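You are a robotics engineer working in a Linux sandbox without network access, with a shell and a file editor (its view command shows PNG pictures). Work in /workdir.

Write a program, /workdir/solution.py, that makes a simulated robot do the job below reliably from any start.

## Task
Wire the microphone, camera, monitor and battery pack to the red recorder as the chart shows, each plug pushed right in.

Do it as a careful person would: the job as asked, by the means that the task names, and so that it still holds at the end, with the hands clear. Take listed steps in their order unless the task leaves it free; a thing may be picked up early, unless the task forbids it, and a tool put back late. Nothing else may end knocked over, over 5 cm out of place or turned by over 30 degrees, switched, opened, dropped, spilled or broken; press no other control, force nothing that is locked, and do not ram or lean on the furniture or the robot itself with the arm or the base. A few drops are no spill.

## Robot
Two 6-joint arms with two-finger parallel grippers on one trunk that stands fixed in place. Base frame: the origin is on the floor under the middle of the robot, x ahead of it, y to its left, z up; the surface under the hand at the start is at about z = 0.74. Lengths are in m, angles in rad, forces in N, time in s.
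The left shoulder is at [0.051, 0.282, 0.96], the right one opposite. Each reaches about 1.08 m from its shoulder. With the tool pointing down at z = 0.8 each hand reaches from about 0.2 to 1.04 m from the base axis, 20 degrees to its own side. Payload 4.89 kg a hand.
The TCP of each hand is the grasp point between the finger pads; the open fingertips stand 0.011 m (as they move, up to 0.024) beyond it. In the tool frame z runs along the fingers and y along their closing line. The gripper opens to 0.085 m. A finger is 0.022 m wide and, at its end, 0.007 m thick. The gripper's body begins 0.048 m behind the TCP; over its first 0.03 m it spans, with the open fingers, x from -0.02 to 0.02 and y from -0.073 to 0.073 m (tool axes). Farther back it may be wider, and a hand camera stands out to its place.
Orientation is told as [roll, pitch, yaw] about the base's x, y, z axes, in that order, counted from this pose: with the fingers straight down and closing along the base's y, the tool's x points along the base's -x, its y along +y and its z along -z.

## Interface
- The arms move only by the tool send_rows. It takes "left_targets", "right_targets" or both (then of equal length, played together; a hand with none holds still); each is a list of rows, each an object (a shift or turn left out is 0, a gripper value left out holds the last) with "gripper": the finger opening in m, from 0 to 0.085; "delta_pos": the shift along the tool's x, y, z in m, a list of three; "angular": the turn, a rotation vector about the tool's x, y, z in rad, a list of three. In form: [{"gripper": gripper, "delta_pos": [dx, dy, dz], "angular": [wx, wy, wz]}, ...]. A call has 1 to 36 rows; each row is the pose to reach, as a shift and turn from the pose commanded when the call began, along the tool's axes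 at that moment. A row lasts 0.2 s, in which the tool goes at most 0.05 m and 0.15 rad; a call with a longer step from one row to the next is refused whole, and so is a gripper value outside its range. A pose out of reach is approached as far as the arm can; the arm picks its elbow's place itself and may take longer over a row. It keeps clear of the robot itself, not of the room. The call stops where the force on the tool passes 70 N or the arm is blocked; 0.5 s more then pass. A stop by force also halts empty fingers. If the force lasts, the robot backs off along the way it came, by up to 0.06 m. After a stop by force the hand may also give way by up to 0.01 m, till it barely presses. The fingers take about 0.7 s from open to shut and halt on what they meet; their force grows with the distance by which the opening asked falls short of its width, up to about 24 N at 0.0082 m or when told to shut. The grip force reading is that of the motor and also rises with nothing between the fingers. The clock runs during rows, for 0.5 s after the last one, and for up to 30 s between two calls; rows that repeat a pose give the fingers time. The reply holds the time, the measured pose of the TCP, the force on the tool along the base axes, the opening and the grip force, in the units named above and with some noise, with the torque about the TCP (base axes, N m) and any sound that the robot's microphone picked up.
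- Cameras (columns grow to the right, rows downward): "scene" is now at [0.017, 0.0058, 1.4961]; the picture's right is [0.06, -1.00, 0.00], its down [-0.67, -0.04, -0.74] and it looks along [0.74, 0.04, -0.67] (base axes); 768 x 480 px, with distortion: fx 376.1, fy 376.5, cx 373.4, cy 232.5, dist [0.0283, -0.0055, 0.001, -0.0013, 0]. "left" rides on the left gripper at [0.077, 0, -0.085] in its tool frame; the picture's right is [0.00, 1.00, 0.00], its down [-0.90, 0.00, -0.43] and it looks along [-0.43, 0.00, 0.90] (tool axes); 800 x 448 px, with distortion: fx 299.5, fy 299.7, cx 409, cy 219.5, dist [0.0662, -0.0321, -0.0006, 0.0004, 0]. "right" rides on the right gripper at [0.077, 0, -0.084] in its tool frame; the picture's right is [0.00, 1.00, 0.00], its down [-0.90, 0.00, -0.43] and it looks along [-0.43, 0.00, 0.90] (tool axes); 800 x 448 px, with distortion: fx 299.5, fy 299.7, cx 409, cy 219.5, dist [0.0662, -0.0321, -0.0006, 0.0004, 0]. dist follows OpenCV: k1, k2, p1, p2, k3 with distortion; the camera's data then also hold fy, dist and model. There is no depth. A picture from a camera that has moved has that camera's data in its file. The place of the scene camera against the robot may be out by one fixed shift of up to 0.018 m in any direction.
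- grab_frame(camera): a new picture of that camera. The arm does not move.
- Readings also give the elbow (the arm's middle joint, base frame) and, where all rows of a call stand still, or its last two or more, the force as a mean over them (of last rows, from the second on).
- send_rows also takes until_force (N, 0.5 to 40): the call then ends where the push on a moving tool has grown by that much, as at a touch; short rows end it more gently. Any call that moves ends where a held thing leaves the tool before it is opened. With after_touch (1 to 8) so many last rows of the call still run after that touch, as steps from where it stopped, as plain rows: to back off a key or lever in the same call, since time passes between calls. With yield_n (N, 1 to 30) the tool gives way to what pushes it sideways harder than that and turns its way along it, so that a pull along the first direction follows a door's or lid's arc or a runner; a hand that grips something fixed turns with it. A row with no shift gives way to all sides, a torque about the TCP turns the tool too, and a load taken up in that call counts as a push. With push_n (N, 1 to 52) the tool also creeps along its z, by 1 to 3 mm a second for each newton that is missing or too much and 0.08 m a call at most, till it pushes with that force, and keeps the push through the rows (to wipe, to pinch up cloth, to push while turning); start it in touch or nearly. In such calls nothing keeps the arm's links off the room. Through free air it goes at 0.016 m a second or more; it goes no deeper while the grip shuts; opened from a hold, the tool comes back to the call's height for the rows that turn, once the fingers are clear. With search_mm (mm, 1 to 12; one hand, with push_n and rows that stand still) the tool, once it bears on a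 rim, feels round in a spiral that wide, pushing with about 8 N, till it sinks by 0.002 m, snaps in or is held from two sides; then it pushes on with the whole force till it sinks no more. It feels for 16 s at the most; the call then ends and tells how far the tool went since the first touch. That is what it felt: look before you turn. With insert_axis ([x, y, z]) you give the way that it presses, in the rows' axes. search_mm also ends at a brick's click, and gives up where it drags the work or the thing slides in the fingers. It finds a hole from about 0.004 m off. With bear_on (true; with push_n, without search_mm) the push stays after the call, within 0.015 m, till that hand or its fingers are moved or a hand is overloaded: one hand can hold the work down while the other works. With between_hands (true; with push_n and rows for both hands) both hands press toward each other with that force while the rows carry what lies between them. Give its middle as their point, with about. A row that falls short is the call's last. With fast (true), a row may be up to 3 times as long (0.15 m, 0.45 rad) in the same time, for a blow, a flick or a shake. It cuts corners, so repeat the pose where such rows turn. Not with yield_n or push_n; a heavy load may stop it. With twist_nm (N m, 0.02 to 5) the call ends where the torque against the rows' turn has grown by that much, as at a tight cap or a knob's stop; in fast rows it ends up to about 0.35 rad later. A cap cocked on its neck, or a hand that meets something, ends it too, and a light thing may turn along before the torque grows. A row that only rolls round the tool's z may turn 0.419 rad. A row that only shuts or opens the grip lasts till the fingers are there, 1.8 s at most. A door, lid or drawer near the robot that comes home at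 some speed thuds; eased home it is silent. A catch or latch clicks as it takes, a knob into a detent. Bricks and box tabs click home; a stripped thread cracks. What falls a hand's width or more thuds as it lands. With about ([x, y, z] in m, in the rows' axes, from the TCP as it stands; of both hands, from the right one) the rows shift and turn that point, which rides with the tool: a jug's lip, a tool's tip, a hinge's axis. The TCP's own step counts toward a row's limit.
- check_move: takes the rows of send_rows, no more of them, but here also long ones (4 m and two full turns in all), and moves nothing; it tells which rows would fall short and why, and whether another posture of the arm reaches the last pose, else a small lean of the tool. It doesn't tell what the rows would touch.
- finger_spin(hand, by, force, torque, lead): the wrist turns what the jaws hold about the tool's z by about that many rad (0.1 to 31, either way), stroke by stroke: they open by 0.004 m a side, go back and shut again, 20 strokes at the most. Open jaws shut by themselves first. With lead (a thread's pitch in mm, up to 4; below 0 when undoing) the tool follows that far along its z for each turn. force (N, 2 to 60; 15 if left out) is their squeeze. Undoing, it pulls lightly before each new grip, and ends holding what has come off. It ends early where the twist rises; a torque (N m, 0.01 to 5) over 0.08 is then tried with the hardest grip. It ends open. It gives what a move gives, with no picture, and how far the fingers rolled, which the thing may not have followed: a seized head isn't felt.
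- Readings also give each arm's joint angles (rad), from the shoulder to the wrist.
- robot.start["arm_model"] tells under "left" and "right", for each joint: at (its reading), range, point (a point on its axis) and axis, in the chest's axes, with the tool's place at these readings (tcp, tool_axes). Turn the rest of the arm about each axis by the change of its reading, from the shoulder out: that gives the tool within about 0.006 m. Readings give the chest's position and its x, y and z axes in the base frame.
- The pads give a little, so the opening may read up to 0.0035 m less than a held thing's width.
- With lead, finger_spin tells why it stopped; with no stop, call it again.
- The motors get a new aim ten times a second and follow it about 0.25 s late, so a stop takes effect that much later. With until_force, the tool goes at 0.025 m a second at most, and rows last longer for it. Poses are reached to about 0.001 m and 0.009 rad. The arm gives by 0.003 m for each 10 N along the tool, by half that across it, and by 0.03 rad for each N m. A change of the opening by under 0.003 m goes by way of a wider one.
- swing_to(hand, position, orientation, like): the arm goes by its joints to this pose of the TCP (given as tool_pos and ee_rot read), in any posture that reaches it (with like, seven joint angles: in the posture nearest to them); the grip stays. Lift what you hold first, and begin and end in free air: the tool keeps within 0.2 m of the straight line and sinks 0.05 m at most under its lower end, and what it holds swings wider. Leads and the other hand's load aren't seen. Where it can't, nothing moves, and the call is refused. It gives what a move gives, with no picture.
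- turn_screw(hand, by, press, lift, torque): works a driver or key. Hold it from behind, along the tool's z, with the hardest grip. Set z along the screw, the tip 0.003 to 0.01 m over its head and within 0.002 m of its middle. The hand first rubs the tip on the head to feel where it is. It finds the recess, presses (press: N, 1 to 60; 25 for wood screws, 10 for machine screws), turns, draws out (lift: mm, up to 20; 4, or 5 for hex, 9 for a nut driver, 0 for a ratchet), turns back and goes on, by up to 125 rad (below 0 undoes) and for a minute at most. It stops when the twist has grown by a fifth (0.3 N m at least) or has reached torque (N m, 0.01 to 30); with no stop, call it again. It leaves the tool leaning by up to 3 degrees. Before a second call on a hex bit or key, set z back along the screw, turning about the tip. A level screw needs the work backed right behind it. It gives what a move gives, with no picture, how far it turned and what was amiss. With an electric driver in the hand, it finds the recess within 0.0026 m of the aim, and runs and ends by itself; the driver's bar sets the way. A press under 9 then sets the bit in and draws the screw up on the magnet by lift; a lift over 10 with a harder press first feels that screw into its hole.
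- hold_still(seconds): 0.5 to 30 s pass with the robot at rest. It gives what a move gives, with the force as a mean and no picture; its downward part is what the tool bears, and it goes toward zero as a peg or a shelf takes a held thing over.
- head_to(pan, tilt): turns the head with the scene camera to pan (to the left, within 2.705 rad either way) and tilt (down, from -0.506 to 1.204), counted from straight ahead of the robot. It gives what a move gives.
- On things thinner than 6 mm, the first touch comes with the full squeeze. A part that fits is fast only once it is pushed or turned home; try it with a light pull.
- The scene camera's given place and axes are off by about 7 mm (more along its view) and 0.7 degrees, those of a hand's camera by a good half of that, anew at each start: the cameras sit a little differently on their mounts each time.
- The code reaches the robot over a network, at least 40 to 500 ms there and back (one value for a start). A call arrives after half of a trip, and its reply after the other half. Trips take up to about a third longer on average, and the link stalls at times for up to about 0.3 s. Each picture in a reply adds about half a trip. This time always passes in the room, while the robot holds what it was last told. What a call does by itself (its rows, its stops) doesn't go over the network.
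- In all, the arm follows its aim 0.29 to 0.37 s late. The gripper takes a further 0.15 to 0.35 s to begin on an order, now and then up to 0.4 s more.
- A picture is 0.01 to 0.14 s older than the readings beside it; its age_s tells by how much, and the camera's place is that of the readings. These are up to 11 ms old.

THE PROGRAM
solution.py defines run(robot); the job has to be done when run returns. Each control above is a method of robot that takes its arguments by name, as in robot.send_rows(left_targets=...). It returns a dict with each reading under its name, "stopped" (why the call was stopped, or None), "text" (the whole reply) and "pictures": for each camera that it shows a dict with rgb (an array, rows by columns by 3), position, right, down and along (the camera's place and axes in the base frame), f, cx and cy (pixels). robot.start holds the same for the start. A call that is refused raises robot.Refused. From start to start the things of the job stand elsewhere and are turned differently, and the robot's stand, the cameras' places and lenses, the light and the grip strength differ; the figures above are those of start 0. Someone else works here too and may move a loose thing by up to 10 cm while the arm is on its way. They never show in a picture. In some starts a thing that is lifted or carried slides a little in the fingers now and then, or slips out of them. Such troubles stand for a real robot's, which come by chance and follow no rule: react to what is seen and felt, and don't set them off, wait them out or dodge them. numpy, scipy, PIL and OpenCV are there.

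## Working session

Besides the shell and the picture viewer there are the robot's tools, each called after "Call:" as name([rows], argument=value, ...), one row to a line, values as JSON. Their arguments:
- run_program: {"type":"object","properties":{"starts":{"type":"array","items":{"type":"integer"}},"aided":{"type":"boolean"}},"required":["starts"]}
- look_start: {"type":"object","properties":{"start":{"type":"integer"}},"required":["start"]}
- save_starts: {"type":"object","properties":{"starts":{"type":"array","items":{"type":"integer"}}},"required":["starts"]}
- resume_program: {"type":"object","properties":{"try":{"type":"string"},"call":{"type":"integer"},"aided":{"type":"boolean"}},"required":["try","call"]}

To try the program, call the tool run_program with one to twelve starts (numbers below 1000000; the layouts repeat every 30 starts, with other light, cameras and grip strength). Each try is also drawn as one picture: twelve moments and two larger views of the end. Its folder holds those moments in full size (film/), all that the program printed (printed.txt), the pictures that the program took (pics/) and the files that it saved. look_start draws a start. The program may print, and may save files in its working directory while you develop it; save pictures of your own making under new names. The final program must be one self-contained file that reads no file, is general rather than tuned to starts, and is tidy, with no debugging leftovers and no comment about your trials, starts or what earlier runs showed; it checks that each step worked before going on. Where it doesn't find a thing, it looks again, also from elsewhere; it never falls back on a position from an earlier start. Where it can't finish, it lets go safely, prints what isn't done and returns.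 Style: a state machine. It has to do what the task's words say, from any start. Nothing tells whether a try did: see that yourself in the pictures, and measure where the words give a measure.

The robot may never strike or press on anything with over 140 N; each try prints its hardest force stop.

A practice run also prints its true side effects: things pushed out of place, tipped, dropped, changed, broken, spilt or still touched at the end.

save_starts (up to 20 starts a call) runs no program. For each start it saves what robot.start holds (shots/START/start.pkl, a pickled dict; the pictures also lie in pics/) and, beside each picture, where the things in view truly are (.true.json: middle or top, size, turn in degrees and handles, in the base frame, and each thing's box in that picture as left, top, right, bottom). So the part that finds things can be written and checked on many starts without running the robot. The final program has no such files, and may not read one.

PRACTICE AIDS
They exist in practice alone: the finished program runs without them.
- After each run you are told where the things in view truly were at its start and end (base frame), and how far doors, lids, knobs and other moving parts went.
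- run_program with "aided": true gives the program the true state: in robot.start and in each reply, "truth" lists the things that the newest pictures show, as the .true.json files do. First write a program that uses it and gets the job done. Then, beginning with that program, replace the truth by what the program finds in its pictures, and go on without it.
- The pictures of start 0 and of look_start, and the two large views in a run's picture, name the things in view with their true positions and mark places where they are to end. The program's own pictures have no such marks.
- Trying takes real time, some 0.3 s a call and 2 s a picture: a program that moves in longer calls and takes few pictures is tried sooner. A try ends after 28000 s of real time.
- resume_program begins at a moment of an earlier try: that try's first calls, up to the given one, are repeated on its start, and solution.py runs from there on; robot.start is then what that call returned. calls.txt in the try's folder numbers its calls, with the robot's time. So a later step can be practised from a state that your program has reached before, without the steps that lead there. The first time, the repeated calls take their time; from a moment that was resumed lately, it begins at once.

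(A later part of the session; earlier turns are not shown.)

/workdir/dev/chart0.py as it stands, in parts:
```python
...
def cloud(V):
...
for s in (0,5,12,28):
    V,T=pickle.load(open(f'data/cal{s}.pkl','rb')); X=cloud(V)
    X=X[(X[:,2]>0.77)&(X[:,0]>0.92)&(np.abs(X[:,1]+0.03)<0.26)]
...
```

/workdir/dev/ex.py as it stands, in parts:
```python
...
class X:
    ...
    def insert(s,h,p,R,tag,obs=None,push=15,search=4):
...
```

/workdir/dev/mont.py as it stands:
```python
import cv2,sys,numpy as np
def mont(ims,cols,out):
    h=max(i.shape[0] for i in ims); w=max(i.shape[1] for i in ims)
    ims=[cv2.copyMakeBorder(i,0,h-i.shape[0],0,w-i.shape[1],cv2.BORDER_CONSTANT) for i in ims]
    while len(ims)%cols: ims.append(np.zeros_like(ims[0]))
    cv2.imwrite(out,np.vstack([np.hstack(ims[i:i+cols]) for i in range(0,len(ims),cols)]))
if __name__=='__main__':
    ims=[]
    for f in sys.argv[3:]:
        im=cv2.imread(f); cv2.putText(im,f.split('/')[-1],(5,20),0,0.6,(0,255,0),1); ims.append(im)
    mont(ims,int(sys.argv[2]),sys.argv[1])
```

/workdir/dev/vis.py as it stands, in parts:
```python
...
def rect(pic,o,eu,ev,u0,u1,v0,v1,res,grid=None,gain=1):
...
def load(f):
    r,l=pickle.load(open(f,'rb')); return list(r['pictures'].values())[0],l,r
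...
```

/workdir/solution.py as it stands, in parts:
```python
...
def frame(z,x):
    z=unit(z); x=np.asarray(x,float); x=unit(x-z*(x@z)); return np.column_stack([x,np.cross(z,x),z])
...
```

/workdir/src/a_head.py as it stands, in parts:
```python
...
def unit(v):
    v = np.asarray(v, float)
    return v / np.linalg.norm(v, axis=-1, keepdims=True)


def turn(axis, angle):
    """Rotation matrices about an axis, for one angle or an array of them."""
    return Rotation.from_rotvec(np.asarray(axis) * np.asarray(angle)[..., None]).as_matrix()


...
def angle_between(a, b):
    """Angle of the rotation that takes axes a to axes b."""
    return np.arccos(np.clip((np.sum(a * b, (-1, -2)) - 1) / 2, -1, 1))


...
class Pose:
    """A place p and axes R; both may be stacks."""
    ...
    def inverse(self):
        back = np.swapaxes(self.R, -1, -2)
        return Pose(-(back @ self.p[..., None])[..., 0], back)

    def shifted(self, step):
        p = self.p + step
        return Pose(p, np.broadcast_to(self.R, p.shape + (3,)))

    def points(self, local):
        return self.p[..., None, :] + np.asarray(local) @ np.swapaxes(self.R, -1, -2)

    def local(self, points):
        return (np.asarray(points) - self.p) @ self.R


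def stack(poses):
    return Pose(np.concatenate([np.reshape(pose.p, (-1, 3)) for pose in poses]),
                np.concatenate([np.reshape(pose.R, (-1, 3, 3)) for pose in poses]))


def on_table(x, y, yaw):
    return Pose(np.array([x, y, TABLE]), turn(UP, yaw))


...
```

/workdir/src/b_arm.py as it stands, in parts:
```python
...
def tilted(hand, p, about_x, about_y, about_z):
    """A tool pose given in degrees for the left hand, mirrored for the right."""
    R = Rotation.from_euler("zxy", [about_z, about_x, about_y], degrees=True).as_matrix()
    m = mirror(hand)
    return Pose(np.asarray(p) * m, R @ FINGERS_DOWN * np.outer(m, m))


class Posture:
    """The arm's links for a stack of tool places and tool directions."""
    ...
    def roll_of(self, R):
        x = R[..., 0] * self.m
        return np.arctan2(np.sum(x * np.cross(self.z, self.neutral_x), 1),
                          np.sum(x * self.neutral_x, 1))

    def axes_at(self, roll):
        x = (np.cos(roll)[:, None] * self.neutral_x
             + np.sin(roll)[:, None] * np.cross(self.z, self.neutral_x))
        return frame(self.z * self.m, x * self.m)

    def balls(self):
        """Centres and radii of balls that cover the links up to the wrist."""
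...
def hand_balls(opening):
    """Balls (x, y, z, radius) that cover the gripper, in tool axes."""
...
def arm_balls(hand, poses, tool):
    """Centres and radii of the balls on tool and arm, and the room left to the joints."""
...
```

```bash
cd /workdir; cat > src/c_route.py <<'P'
# ------------------------------------------------------- obstacles and routes

ROW_SHIFT, ROW_TURN = 0.045, 0.14


def box(pose, low, high):
    low, high = np.array(low, float), np.array(high, float)
    return Pose(pose.points([(low + high) / 2])[0], pose.R), (high - low) / 2


def box_distance(solid, points):
    pose, half = solid
    beyond = np.abs(pose.local(points)) - half
    return np.linalg.norm(np.maximum(beyond, 0), axis=-1) + np.minimum(beyond.max(-1), 0)


def device_boxes(name, pose):
    return [box(pose, (u0, v0, 0), (u1, v1, top)) for u0, u1, v0, v1, top in SOLIDS[name]]


def chart_panel(chart):
    """Axes on the chart's face, at its foot: x to the right, y up the slope, z outward."""
    return chart @ Pose(np.zeros(3), turn(AHEAD, np.pi / 2 - CHART_LEAN))


def chart_boxes(chart):
    half = CHART_WIDTH / 2
    return [box(chart_panel(chart), (-half, 0, -0.06), (half, CHART_SLOPE, 0)),
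            box(chart, (-half, 0.11, 0), (half, CHART_DEPTH, 0.19))]


@dataclass
class Obstacles:
    boxes: list
    balls: np.ndarray = field(default_factory=lambda: np.zeros((0, 4)))
    cables: np.ndarray = field(default_factory=lambda: np.zeros((0, 3)))

    def clearance(self, centres, radii):
        """Least distance of each set of balls to anything hard."""
        gap = np.full(centres.shape[:-1], np.inf)
        for solid in self.boxes:
            gap = np.minimum(gap, box_distance(solid, centres))
        if len(self.balls):
            distance, nearest = cKDTree(self.balls[:, :3]).query(centres, distance_upper_bound=0.2)
            gap = np.minimum(gap, distance - np.append(self.balls[:, 3], 0)[nearest])
        return (gap - radii).min(-1)

    def cable_clearance(self, centres, radii):
        if not len(self.cables):
            return np.full(len(centres), np.inf)
        return (cKDTree(self.cables).query(centres, distance_upper_bound=0.12)[0] - radii).min(-1)


def to_coordinates(hand, pose):
    """Place, lean from the vertical and wrist roll: straight lines in these suit the arm."""
    one = stack([pose])
    z = pose.R[:, 2]
    lean = z[:2] * np.arccos(np.clip(-z[2], -1, 1)) / max(np.hypot(*z[:2]), 1e-9)
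    return np.r_[pose.p, lean, Posture(hand, one.p, one.R[..., 2]).roll_of(one.R)]


def from_coordinates(hand, c):
    lean = np.hypot(c[:, 3], c[:, 4])
    z = np.column_stack([c[:, 3:5] * np.sinc(lean / np.pi)[:, None], -np.cos(lean)])
    return Pose(c[:, :3], Posture(hand, c[:, :3], z).axes_at(c[:, 5]))


def along_corners(corners, steps):
    t = np.linspace(0, 1, steps, endpoint=False)[:, None]
    legs = corners[..., :-1, None, :] + t * np.diff(corners, axis=-2)[..., None, :]
    return np.concatenate([legs.reshape(*corners.shape[:-2], -1, 6), corners[..., -1:, :]], -2)


def rows_between(poses):
    """The share of a row that each step of a path takes."""
    return np.maximum(np.linalg.norm(np.diff(poses.p, axis=-2), axis=-1) / ROW_SHIFT,
                      angle_between(poses.R[..., 1:, :, :], poses.R[..., :-1, :, :]) / ROW_TURN)


def find_route(hand, start, goal, tool, obstacles, tether=None):
    """A dense path of tool poses that is short and keeps well clear, or None.

    A tether (place, length) keeps the fingertips within a cable's length of a place.
    """
    a, b = to_coordinates(hand, start), to_coordinates(hand, goal)

    def judge(vias, steps):
        ends = np.broadcast_to(a, (len(vias), 1, 6)), np.broadcast_to(b, (len(vias), 1, 6))
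        c = along_corners(np.concatenate([ends[0], vias, ends[1]], 1), steps)
        poses = from_coordinates(hand, c.reshape(-1, 6))
        centres, radii, room = arm_balls(hand, poses, tool)
        gap = obstacles.clearance(centres, radii)
        pain = 30 * np.exp(np.minimum(-gap / 0.009, 8)) + 30 * np.exp(np.minimum(-room / 0.002, 8))
        pain += 8 * np.exp(np.minimum(-obstacles.cable_clearance(centres, radii) / 0.015, 1))
        if tether:
            tips = poses.p + FINGERTIP * poses.R[..., 2]
            pain += 3000 * np.maximum(np.linalg.norm(tips - tether[0], axis=1) - tether[1], 0)
        shape = c.shape[:2]
        poses = Pose(poses.p.reshape(*shape, 3), poses.R.reshape(*shape, 3, 3))
        pain = pain.reshape(shape)
        cost = np.sum(rows_between(poses) * (1 + np.maximum(pain[:, 1:], pain[:, :-1])), 1)
        return cost, gap.reshape(shape), room.reshape(shape), poses

    rng = np.random.default_rng(0)
    straight = a + np.array([[0.25], [0.75]]) * (b - a)
    for rise in (0.04, 0.12, 0.2):
        middle = straight + [-rise / 3, 0, rise, 0, 0, 0]
        spread = np.tile(np.array([0.5, 0.5, 0.7, 2, 2, 1]) * rise + 0.2 * np.abs(b - a), (2, 1))
        best = straight
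        for _ in range(5):
            vias = np.concatenate([[best], middle + spread * rng.standard_normal((50, 2, 6))])
            elite = vias[np.argsort(judge(vias, 9)[0])[:8]]
            best, middle, spread = elite[0], elite.mean(0), 0.3 * spread + 0.8 * elite.std(0)
        _, gap, room, poses = (value[0] for value in judge(best[None], 60))
        if (gap.min() >= min(0.004, gap[0] - 0.001, gap[-1] - 0.001)
                and room.min() >= min(0, room[0] - 0.001)):
            return poses
    return None


def straight_path(*corners):
    """A dense path through poses, straight from each to the next."""
    t = np.linspace(0, 1, 41)
    legs = []
    for a, b in zip(corners, corners[1:]):
        rotation = Rotation.from_matrix(a.R.T @ b.R).as_rotvec()
        legs.append(Pose(a.p + t[:, None] * (b.p - a.p), a.R @ turn(rotation, t)))
    return stack(legs)


P
cat > src/f_robot.py <<'P'
# -------------------------------------------------------------------- the robot

class Trouble(Exception):
    """A step did not go as it should."""


class Arms:
    """Moves the hands along paths in the base frame and keeps the newest readings."""

    def __init__(self, robot):
        self.robot = robot
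        self.reading = robot.start

    def pose(self, hand):
        R = Rotation.from_euler("xyz", self.reading[f"{hand}_ee_rot"]).as_matrix() @ FINGERS_DOWN
        return Pose(np.array(self.reading[f"{hand}_tool_pos"], float), R)

    def opening(self, hand):
        return self.reading[f"{hand}_gripper_width"]

    def force(self, hand):
        return np.array(self.reading.get(f"{hand}_mean force", self.reading[f"{hand}_ft_force"]))

    def send(self, rows, **options):
        targets = {f"{hand}_targets": hand_rows for hand, hand_rows in rows.items()}
        try:
            self.reading = self.robot.send_rows(**targets, **options)
        except self.robot.Refused as refusal:
            raise Trouble(f"a move was refused: {refusal}") from refusal
        return self.reading["stopped"]

    def rows_to(self, hand, poses, opening):
        steps = self.pose(hand).inverse() @ poses
        rows = [{"delta_pos": p.tolist(), "angular": w.tolist()}
                for p, w in zip(steps.p, Rotation.from_matrix(steps.R).as_rotvec())]
        return rows if opening is None else [dict(row, gripper=opening) for row in rows]

    def follow(self, paths, opening=None, pace=1.0, settle=0, **options):
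        """Play dense paths, one a hand; returns why the move stopped, or None."""
        progress = {hand: np.r_[0, np.cumsum(rows_between(path))] for hand, path in paths.items()}
        count = max(1, int(np.ceil(max(s[-1] for s in progress.values()) / pace / 0.93)))
        shares = np.minimum(np.arange(1, count + settle + 1) / count, 1)
        for part in np.array_split(shares, int(np.ceil(len(shares) / 36))):
            poses = {hand: path_at(path, progress[hand], part) for hand, path in paths.items()}
            stopped = self.send({hand: self.rows_to(hand, poses[hand], opening) for hand in paths},
                                **options)
            if stopped:
                return stopped
        for hand, path in paths.items():
            if np.linalg.norm(self.pose(hand).p - path.p[-1]) > 0.015:
                return f"the {hand} hand fell short"
        return None

    def line(self, hand, *goals, **options):
        return self.follow({hand: straight_path(self.pose(hand), *goals)}, **options)

    def line_exactly(self, hand, goal, **options):
        """A straight move, followed up until the readings agree with the goal."""
        stopped = self.line(hand, goal, settle=1, **options)
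        for _ in range(2):
            if stopped or np.linalg.norm(self.pose(hand).p - goal.p) < 0.0008:
                break
            stopped = self.line(hand, goal, settle=1)
        return stopped

    def grip(self, hand, opening):
        self.send({hand: [{"gripper": opening}]})
        return self.opening(hand)

    def rest(self, hand, rows=3):
        """Stand still for a moment and give the mean force on the tool."""
        self.send({hand: [{}] * rows})
        return self.force(hand)


def path_at(path, progress, shares):
    index = np.interp(shares * progress[-1], progress + 1e-9 * np.arange(len(progress)),
                      np.arange(len(progress)))
    index[shares >= 1] = len(progress) - 1
    low = np.minimum(index.astype(int), len(progress) - 2)
    t = index - low
    a, b = path[low], path[low + 1]
    rotation = Rotation.from_matrix(np.swapaxes(a.R, 1, 2) @ b.R).as_rotvec()
    return Pose(a.p + t[:, None] * (b.p - a.p), a.R @ turn(rotation, t))


P
cat > dev/chart1.py <<'P'
src=open('dev/chart0.py').read(); exec(src[:src.index('ims=[]')])
out={}
for s in range(30):
    V,T=pickle.load(open(f'data/cal{s}.pkl','rb')); X=cloud(V)
    X=X[(X[:,2]>0.78)&(X[:,0]>0.92)&(np.abs(X[:,1]+0.03)<0.26)]
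    A=np.column_stack([np.ones(len(X)),X[:,1]]); b=X[:,0]-(X[:,2]-0.74)*np.tan(np.pi/6)
    r=least_squares(lambda c:A@c-b,[np.median(b),0],loss='cauchy',f_scale=0.002); c=r.x
    eu=-unit([c[1],1,0]); ev=-(np.array([0,0,1])*np.cos(np.pi/6)+0.5*np.cross([0,0,1],eu))
    prof=0
    for v in V:
        im=rect(v,[c[0],0,0.74],eu,ev,-0.3,0.3,-0.112,-0.096,0.001).astype(float)
        prof=prof+(((im[...,1]-im[...,0])/(im[...,1]+20))>0.45).sum(0)
    t=np.zeros(160); t[3:27]=1; t[132:156]=1; t[27:132]=0.45; t-=0.3
    k=np.argmax(np.correlate(prof,t)); u=-0.3+0.001*(k+3+12+79)
    o=np.array([c[0],0,0.74])+u*eu; out[s]=(o[0],o[1],np.arctan2(eu[1],eu[0]))
    print(s,o[:2].round(3)*1000,round(np.degrees(out[s][2]),1),[(t['centre'][0],t['centre'][1]) for t in T if t['name']=='red plug'])
pickle.dump(out,open('data/charts.pkl','wb'))
P
python3 dev/chart1.py
```

```text
0 [939.  -4.] -91.8 [(0.925, 0.255), (0.925, -0.265)]
1 [947. -25.] -90.5 [(0.925, 0.255), (0.925, -0.265)]
2 [ 946. -115.] -89.8 [(0.942, 0.143), (0.993, -0.373)]
3 [ 945. -109.] -90.3 [(0.961, 0.234), (0.904, -0.282)]
4 [997. -16.] -89.9 [(1.007, 0.245), (0.974, -0.274)]
5 [938.  -8.] -89.9 [(0.925, 0.255), (0.925, -0.265)]
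6 [ 942. -109.] -89.2 [(0.943, 0.155), (0.955, -0.362)]
7 [1049.  -94.] -90.4 [(0.983, 0.233), (1.002, -0.284)]
8 [1046.  -65.] -90.0 [(1.004, 0.147), (0.957, -0.371)]
9 [936.  -5.] -89.8 [(0.941, 0.254), (0.974, -0.266)]
10 [949.   2.] -90.7 [(0.925, 0.255), (0.925, -0.265)]
11 [1050.  -81.] -89.3 [(1.052, 0.18), (1.085, -0.339)]
12 [946. -15.] -90.1 [(0.992, 0.346), (0.906, -0.165)]
13 [1046.  -15.] -89.9 [(1.038, 0.247), (1.056, -0.272)]
14 [ 945. -115.] -90.0 [(0.934, 0.144), (0.954, -0.374)]
15 [941. -11.] -89.3 [(0.944, 0.249), (0.928, -0.271)]
16 [947. -15.] -90.2 [(0.938, 0.237), (0.979, -0.278)]
17 [995. -65.] -89.8 [(1.012, 0.203), (1.02, -0.319)]
18 [939.   3.] -91.1 [(0.908, 0.249), (0.934, -0.27)]
19 [947. -65.] -90.3 [(0.966, 0.193), (0.951, -0.326)]
20 [944.   3.] -92.2 [(0.925, 0.255), (0.925, -0.265)]
21 [946. -14.] -90.0 [(0.954, 0.243), (0.971, -0.277)]
22 [986. -10.] -90.3 [(0.984, 0.318), (0.963, -0.201)]
23 [985. -54.] -89.4 [(1.003, 0.204), (0.982, -0.312)]
24 [ 997. -100.] -89.8 [(1.02, 0.158), (0.989, -0.36)]
25 [ 997. -115.] -89.8 [(0.96, 0.08), (1.018, -0.429)]
26 [1044.  -15.] -90.1 [(1.05, 0.25), (1.059, -0.269)]
27 [946. -15.] -90.3 [(0.938, 0.249), (0.964, -0.269)]
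28 [944. -15.] -89.9 [(0.929, 0.267), (0.922, -0.253)]
29 [946. -37.] -90.1 [(0.916, 0.174), (0.992, -0.339)]
```

```bash
cd /workdir; cat > dev/mktruth.py <<'P'
import pickle,glob,json,numpy as np
out={}
for s in range(30):
    V,T=pickle.load(open(f'data/cal{s}.pkl','rb'))
    T=list(T)
    for f in glob.glob(f'shots/{s}/**/*.true.json',recursive=True):
        j=json.load(open(f)); j=j if isinstance(j,list) else j.get('things',j)
        T+=j
    d={}
    for t in T:
        n={'battery pack':'battery'}.get(t['name'],t['name'])
        if n in('recorder','camera','battery','microphone','monitor'): d.setdefault(n,(t['centre'][0],t['centre'][1],t['yaw']))
        if 'plug' in n: d.setdefault(n.split()[0]+('L' if t['centre'][1]>-0.05 else 'R'),(*t['centre'],t['yaw']))
    st=pickle.load(open(f'shots/{s}/start.pkl','rb'))
    d['key']=tuple(st['left_tool_pos'])+tuple(st['right_tool_pos']); c=pickle.load(open('data/charts.pkl','rb'))[s]; d['chart']=(round(float(c[0]),4),round(float(c[1]),4),round(float(np.degrees(c[2])),1))
    out[s]=d; print(s,[n for n in ('recorder','camera','battery','microphone','monitor') if n not in d],d.get('monitor'),d.get('microphone'),d['recorder'],d['key'][:2])
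pickle.dump(out,open('data/truth.pkl','wb'))
P
python3 dev/mktruth.py; ls shots/0 shots/0/*
```

```text
0 [] (0.878, -0.394, -92.0) (0.815, 0.376, -97.0) (0.734, -0.029, -99.0) (0.6528, 0.2483)
1 [] (0.912, -0.381, -95.0) (0.79, 0.361, -85.0) (0.689, -0.047, -104.0) (0.6611, 0.2999)
2 ['monitor'] None (0.86, 0.257, -98.0) (0.736, -0.125, -87.0) (0.5775, 0.1605)
3 ['monitor'] None (0.873, 0.267, -96.0) (0.717, -0.106, -85.0) (0.6472, 0.1932)
4 [] (0.927, -0.388, -93.0) (0.914, 0.364, -102.0) (0.783, -0.012, -92.0) (0.5104, 0.2317)
5 [] (0.872, -0.377, -87.0) (0.778, 0.369, -73.0) (0.699, -0.048, -99.0) (0.5353, 0.1665)
6 ['monitor'] None (0.829, 0.244, -92.0) (0.698, -0.117, -88.0) (0.6418, 0.2023)
7 ['monitor'] None (0.83, 0.231, -68.0) (0.799, -0.153, -73.0) (0.4134, 0.5709)
8 ['monitor'] None (0.844, 0.27, -107.0) (0.803, -0.097, -75.0) (0.6777, 0.2032)
9 [] (0.877, -0.387, -81.0) (0.865, 0.351, -103.0) (0.727, -0.023, -96.0) (0.5516, 0.2434)
10 [] (0.893, -0.395, -83.0) (0.886, 0.351, -87.0) (0.723, -0.016, -90.0) (0.6533, 0.3076)
11 ['monitor'] None (0.91, 0.3, -92.0) (0.831, -0.089, -98.0) (0.5403, 0.1489)
12 [] (0.906, -0.394, -108.0) (0.831, 0.357, -80.0) (0.716, -0.011, -91.0) (0.6106, 0.1872)
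13 [] (0.844, -0.468, -86.0) (0.864, 0.361, -72.0) (0.787, -0.047, -82.0) (0.5458, 0.2324)
14 [] (0.881, -0.508, -97.0) (0.893, 0.267, -85.0) (0.73, -0.114, -90.0) (0.5886, 0.2103)
15 [] (0.769, -0.459, -85.0) (0.831, 0.351, -75.0) (0.737, -0.04, -87.0) (0.6475, 0.3273)
16 [] (0.882, -0.39, -84.0) (0.804, 0.353, -93.0) (0.686, -0.033, -79.0) (0.7147, 0.3287)
17 [] (0.912, -0.438, -75.0) (0.935, 0.316, -72.0) (0.772, -0.056, -85.0) (0.6177, 0.1873)
18 [] (0.903, -0.384, -83.0) (0.77, 0.369, -96.0) (0.721, -0.03, -97.0) (0.7186, 0.3147)
19 [] (0.841, -0.429, -92.0) (0.884, 0.314, -89.0) (0.717, -0.078, -104.0) (0.6783, 0.2383)
20 [] (0.881, -0.387, -90.0) (0.893, 0.359, -98.0) (0.728, -0.02, -95.0) (0.6066, 0.2019)
21 [] (0.878, -0.402, -111.0) (0.815, 0.351, -115.0) (0.716, -0.015, -87.0) (0.6873, 0.2672)
22 [] (0.968, -0.385, -84.0) (0.841, 0.322, -70.0) (0.769, -0.042, -93.0) (0.7164, 0.3677)
23 [] (0.902, -0.46, -96.0) (0.864, 0.313, -64.0) (0.756, -0.047, -65.0) (0.5236, 0.2006)
24 ['monitor'] None (0.935, 0.272, -84.0) (0.775, -0.115, -90.0) (0.6747, 0.2326)
25 ['monitor'] None (0.889, 0.263, -83.0) (0.752, -0.128, -92.0) (0.5999, 0.2051)
26 [] (0.981, -0.389, -78.0) (0.896, 0.353, -98.0) (0.798, -0.019, -84.0) (0.5722, 0.1683)
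27 [] (0.865, -0.399, -57.0) (0.893, 0.362, -86.0) (0.739, -0.023, -92.0) (0.6932, 0.2565)
28 [] (0.87, -0.402, -120.0) (0.874, 0.365, -96.0) (0.725, -0.015, -90.0) (0.5233, 0.2007)
29 [] (0.864, -0.382, -93.0) (0.833, 0.378, -97.0) (0.722, -0.007, -77.0) (0.6676, 0.2956)
shots/0/start.pkl

shots/0:
pics
start.pkl

shots/0/pics:
000_left.json
000_left.png
000_left.true.json
000_right.json
000_right.png
000_right.true.json
000_scene.json
000_scene.png
000_scene.true.json
```

```bash
cd /workdir; cat > dev/xbase.py <<'P'
import pickle,time
np.set_printoptions(precision=3,suppress=True,linewidth=160)
def layout_of(robot):
    k=np.r_[robot.start['left_tool_pos'],robot.start['right_tool_pos']]
    return min(TRUTH,key=lambda s:np.linalg.norm(k-TRUTH[s]['key']))
def true_plug(t,name):
    x,y,z,yaw=t[name]; a=np.array([-np.sin(np.radians(yaw)),np.cos(np.radians(yaw)),0])*(1 if name[-1]=='L' else -1)
    kind=LEADS[name[:-1]]
    return Pose(np.array([x,y,max(z,0.7465)])-a*(kind.tip-RELIEF)/2,frame(a,UP))
def true_boxes(t):
    B=[]
    for n in SOLIDS:
        if n in t: B+=device_boxes(n,on_table(t[n][0],t[n][1],np.radians(t[n][2])))
    c=t['chart']; chart=on_table(c[0],c[1],np.radians(c[2])); O=Pose(np.zeros(3),np.eye(3))
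    room=[box(O,(c[0]+0.19,-1,0),(2,1,2)),box(O,(0,-2,0),(2,c[1]-0.57,2)),box(O,(c[0]-0.05,c[1]+0.46,0),(2,2,1.01)),box(O,(c[0]-0.36,c[1]+0.46,0),(2,2,0.78))]
    return B,chart_boxes(chart),room,box(O,(c[0]-0.37,-1,0),(2,2,TABLE)),chart
def xgrasps(plug,kind,pitches,yaws,rolls,flips=(0,1)):
    g=np.array(list(itertools.product(pitches,yaws,rolls,flips)),float); a=np.radians(g)
    R=plug.R@turn(AHEAD,a[:,1])@turn(UP,a[:,2])@turn(LEFT,-a[:,0])@turn(UP,g[:,3]*np.pi)
    op=kind.width+0.014
    F=plug.p+np.outer(0.003*np.cos(a[:,0]),plug.R[:,2]); F[:,2]=TABLE+0.001+0.011*np.abs(R[:,2,0])+(op/2+0.007)*np.abs(R[:,2,1])
    return Pose(F-FINGERTIP*R[...,2],R),g,op
class XA(Arms):
    def snap(s,cam,name):
        r=s.robot.grab_frame(camera=cam); pickle.dump((r,s.reading),open(f'{name}.pkl','wb')); return r
    def go(s,h,goal,tool,obs,opening=None,tether=None,**kw):
        path=find_route(h,s.pose(h),goal,tool,obs,tether)
        if path is None: print('NO ROUTE',h,goal.p); raise Trouble('no route')
        st=s.follow({h:path},opening,**kw)
        if st: print('STOP',h,st)
    def other(s,h):
        c,r,_=arm_balls(OTHER[h],stack([s.pose(OTHER[h])]),hand_balls(s.opening(OTHER[h]))); return np.column_stack([c[0],r])
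P
cat > dev/x1.py <<'P'
PLAN={16:('left',-0.10,[(0.80,0.16,0.87),(0.70,0.02,0.87),(0.52,-0.08,0.87)]),
      27:('right',0.10,[(0.90,-0.28,0.80),(0.72,-0.22,0.87),(0.54,-0.10,0.87)]),
      12:('right',0.10,[(0.80,-0.10,0.86),(0.66,0.0,0.87),(0.52,0.10,0.87)]),
      17:('left',-0.05,[(1.0,0.26,0.78),(0.88,0.24,0.93),(0.62,0.34,0.95)]),
      19:('left',-0.10,[(0.90,0.19,0.80),(0.72,0.08,0.87),(0.52,-0.08,0.87)]),
      23:('right',0.05,[(0.92,-0.31,0.80),(0.76,-0.22,0.87),(0.56,-0.05,0.87)])}
def run(robot):
    A=XA(robot); s=layout_of(robot); t=TRUTH[s]; h,yh,way=PLAN[s]; o=OTHER[h]
    dev,ch,room,table,chart=true_boxes(t); kind=LEADS['red']
    A.follow({k:straight_path(A.pose(k),tilted(k,[0.58,0.36,1.03],0,0,0)) for k in HANDS},0.0)
    plug=true_plug(t,'red'+h[0].upper())
    G,g,op=xgrasps(plug,kind,range(50,131,10),range(-20,21,10),(-15,-10,-5,0,5,10,15))
    c,r,rm=arm_balls(h,G,hand_balls(op)); gap=Obstacles(dev+ch+room).clearance(c,r)
    cost=np.abs(g[:,0]-90)/20+np.abs(g[:,1])/5+np.abs(g[:,2])/3+100*(rm<0.006)+100*(gap<0.002)+3*np.exp(-gap/0.01)
    k=np.argmin(cost); G=G[k]; print(s,'grasp',g[k],gap[k].round(3),rm[k].round(3))
    obs=lambda k:Obstacles(dev+ch+room+[table],A.other(k))
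    pre=G.shifted(-0.03*G.R[:,2]); A.go(h,pre,hand_balls(op),obs(h),op)
    A.line_exactly(h,G.shifted(-0.006*G.R[:,2])); A.line(h,G,until_force=4); print('w',A.grip(h,0))
    pt=chart_panel(chart).points([[-(yh-chart.p[1]),0.06,0]])[0]
    z=unit([np.sin(0.55),0,-np.cos(0.55)]); R=frame(z,-SIDE[o]*LEFT); hold=Pose(pt-FINGERTIP*z,R)
    A.go(o,hold.shifted(-0.025*z),hand_balls(0),obs(o),0.0)
    print('press',A.line(o,hold.shifted(0.015*z),until_force=12),A.pose(o).p-hold.p,A.rest(o))
    A.snap('scene','s0'); A.snap(o,'o0'); f0=A.rest(h); n=0
    Rv=frame(-UP,G.R[:,0]+G.R[:,2]*0)
    for j,w in enumerate(way):
        p0=A.pose(h); w=np.array(w); m=int(np.ceil(np.linalg.norm(w-p0.p)/0.05)); path=straight_path(p0,Pose(w,Rv if j>0 else p0.R))
        for i in range(1,m+1):
            st=A.line(h,path[int(40*i/m)],until_force=15)
            print(j,A.pose(h).p,'F',(A.force(h)-f0).round(1),'hold',A.force(o).round(1),round(A.opening(h),4),st and st[:30])
            if st: n+=1; A.snap('scene',f'f{n}')
            if n>=3 or A.opening(h)<0.005: break
        A.snap('scene',f's{j+1}'); A.snap(o,f'o{j+1}')
        if n>=3 or A.opening(h)<0.005: break
P
cat > dev/mkx.sh <<'P'
#!/bin/bash
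cd /workdir; (cat src/[a-y]_*.py; python3 -c "import pickle;print('TRUTH =',pickle.load(open('data/truth.pkl','rb')))"; cat dev/xbase.py dev/$1.py) > solution.py; python3 -c "import solution"
P
chmod +x dev/mkx.sh; dev/mkx.sh x1
cat > dev/fake.py <<'P'
import sys,pickle,numpy as np; sys.path.insert(0,'/workdir')
import solution as S
from scipy.spatial.transform import Rotation as Rot
class Fake:
    class Refused(Exception): pass
    def __init__(s,n): s.start=pickle.load(open(f'/workdir/shots/{n}/start.pkl','rb')); s.cur=dict(s.start); s.t=0
    def send_rows(s,**kw):
        c=dict(s.cur,stopped=None)
        for h in S.HANDS:
            rows=kw.get(h+'_targets')
            if not rows: continue
            assert len(rows)<=36
            R=Rot.from_euler('xyz',c[h+'_ee_rot']).as_matrix()@S.FINGERS_DOWN; p=np.array(c[h+'_tool_pos']); lp=np.zeros(3); lr=Rot.identity()
            for r in rows:
                dp=np.array(r.get('delta_pos',[0,0,0])); dr=Rot.from_rotvec(r.get('angular',[0,0,0]))
                assert np.linalg.norm(dp-lp)<=0.05 and (lr.inv()*dr).magnitude()<=0.15,(dp,lp,(lr.inv()*dr).magnitude()); lp,lr=dp,dr
                if 'gripper' in r: c[h+'_gripper_width']=max(r['gripper'],0.013)
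            c[h+'_tool_pos']=list(p+R@lp); c[h+'_ee_rot']=list(Rot.from_matrix(R@lr.as_matrix()@S.FINGERS_DOWN.T).as_euler('xyz'))
        s.t+=0.2*len(rows or kw.get('left_targets'))+0.9; s.cur=c; return c
    def grab_frame(s,camera): return {}
if __name__=='__main__':
    import os,time; os.makedirs('/tmp/f',exist_ok=True); os.chdir('/tmp/f')
    for n in sys.argv[1:]:
        t=time.time(); r=Fake(int(n)); S.run(r); print('sim',r.t,'cpu',time.time()-t)
P
python3 dev/fake.py 16 27 12 17 19 23 | grep -v "^[012] \["
```

```text
16 grasp [90.  0.  0.  0.] 0.025 0.024
w 0.013
press None [ 0.008 -0.    -0.013] [-0.6 -0.3 -0.8]
sim 32.20000000000001 cpu 2.6524269580841064
27 grasp [100.   0.   0.   1.] 0.028 0.01
w 0.013
press None [ 0.008  0.    -0.013] [-0.3  0.6  0.3]
sim 30.700000000000014 cpu 2.6338043212890625
12 grasp [90.  0.  0.  0.] 0.017 0.037
w 0.013
press None [ 0.008  0.    -0.013] [ 0.3  0.5 -0.1]
sim 31.10000000000001 cpu 2.5990748405456543
17 grasp [ 90.   0. -15.   1.] 0.038 0.009
w 0.013
press None [ 0.008  0.    -0.013] [ 0.  -0.5 -0.2]
sim 32.10000000000001 cpu 2.332597255706787
19 grasp [90.  0. -5.  1.] 0.012 0.01
w 0.013
press None [ 0.008 -0.    -0.013] [-0.6  0.1 -0.1]
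sim 32.400000000000006 cpu 2.5907142162323
23 grasp [90.  0.  5.  1.] 0.03 0.016
w 0.013
press None [ 0.008 -0.    -0.013] [-0.5 -0.7 -0.3]
sim 31.30000000000001 cpu 2.5865399837493896
```

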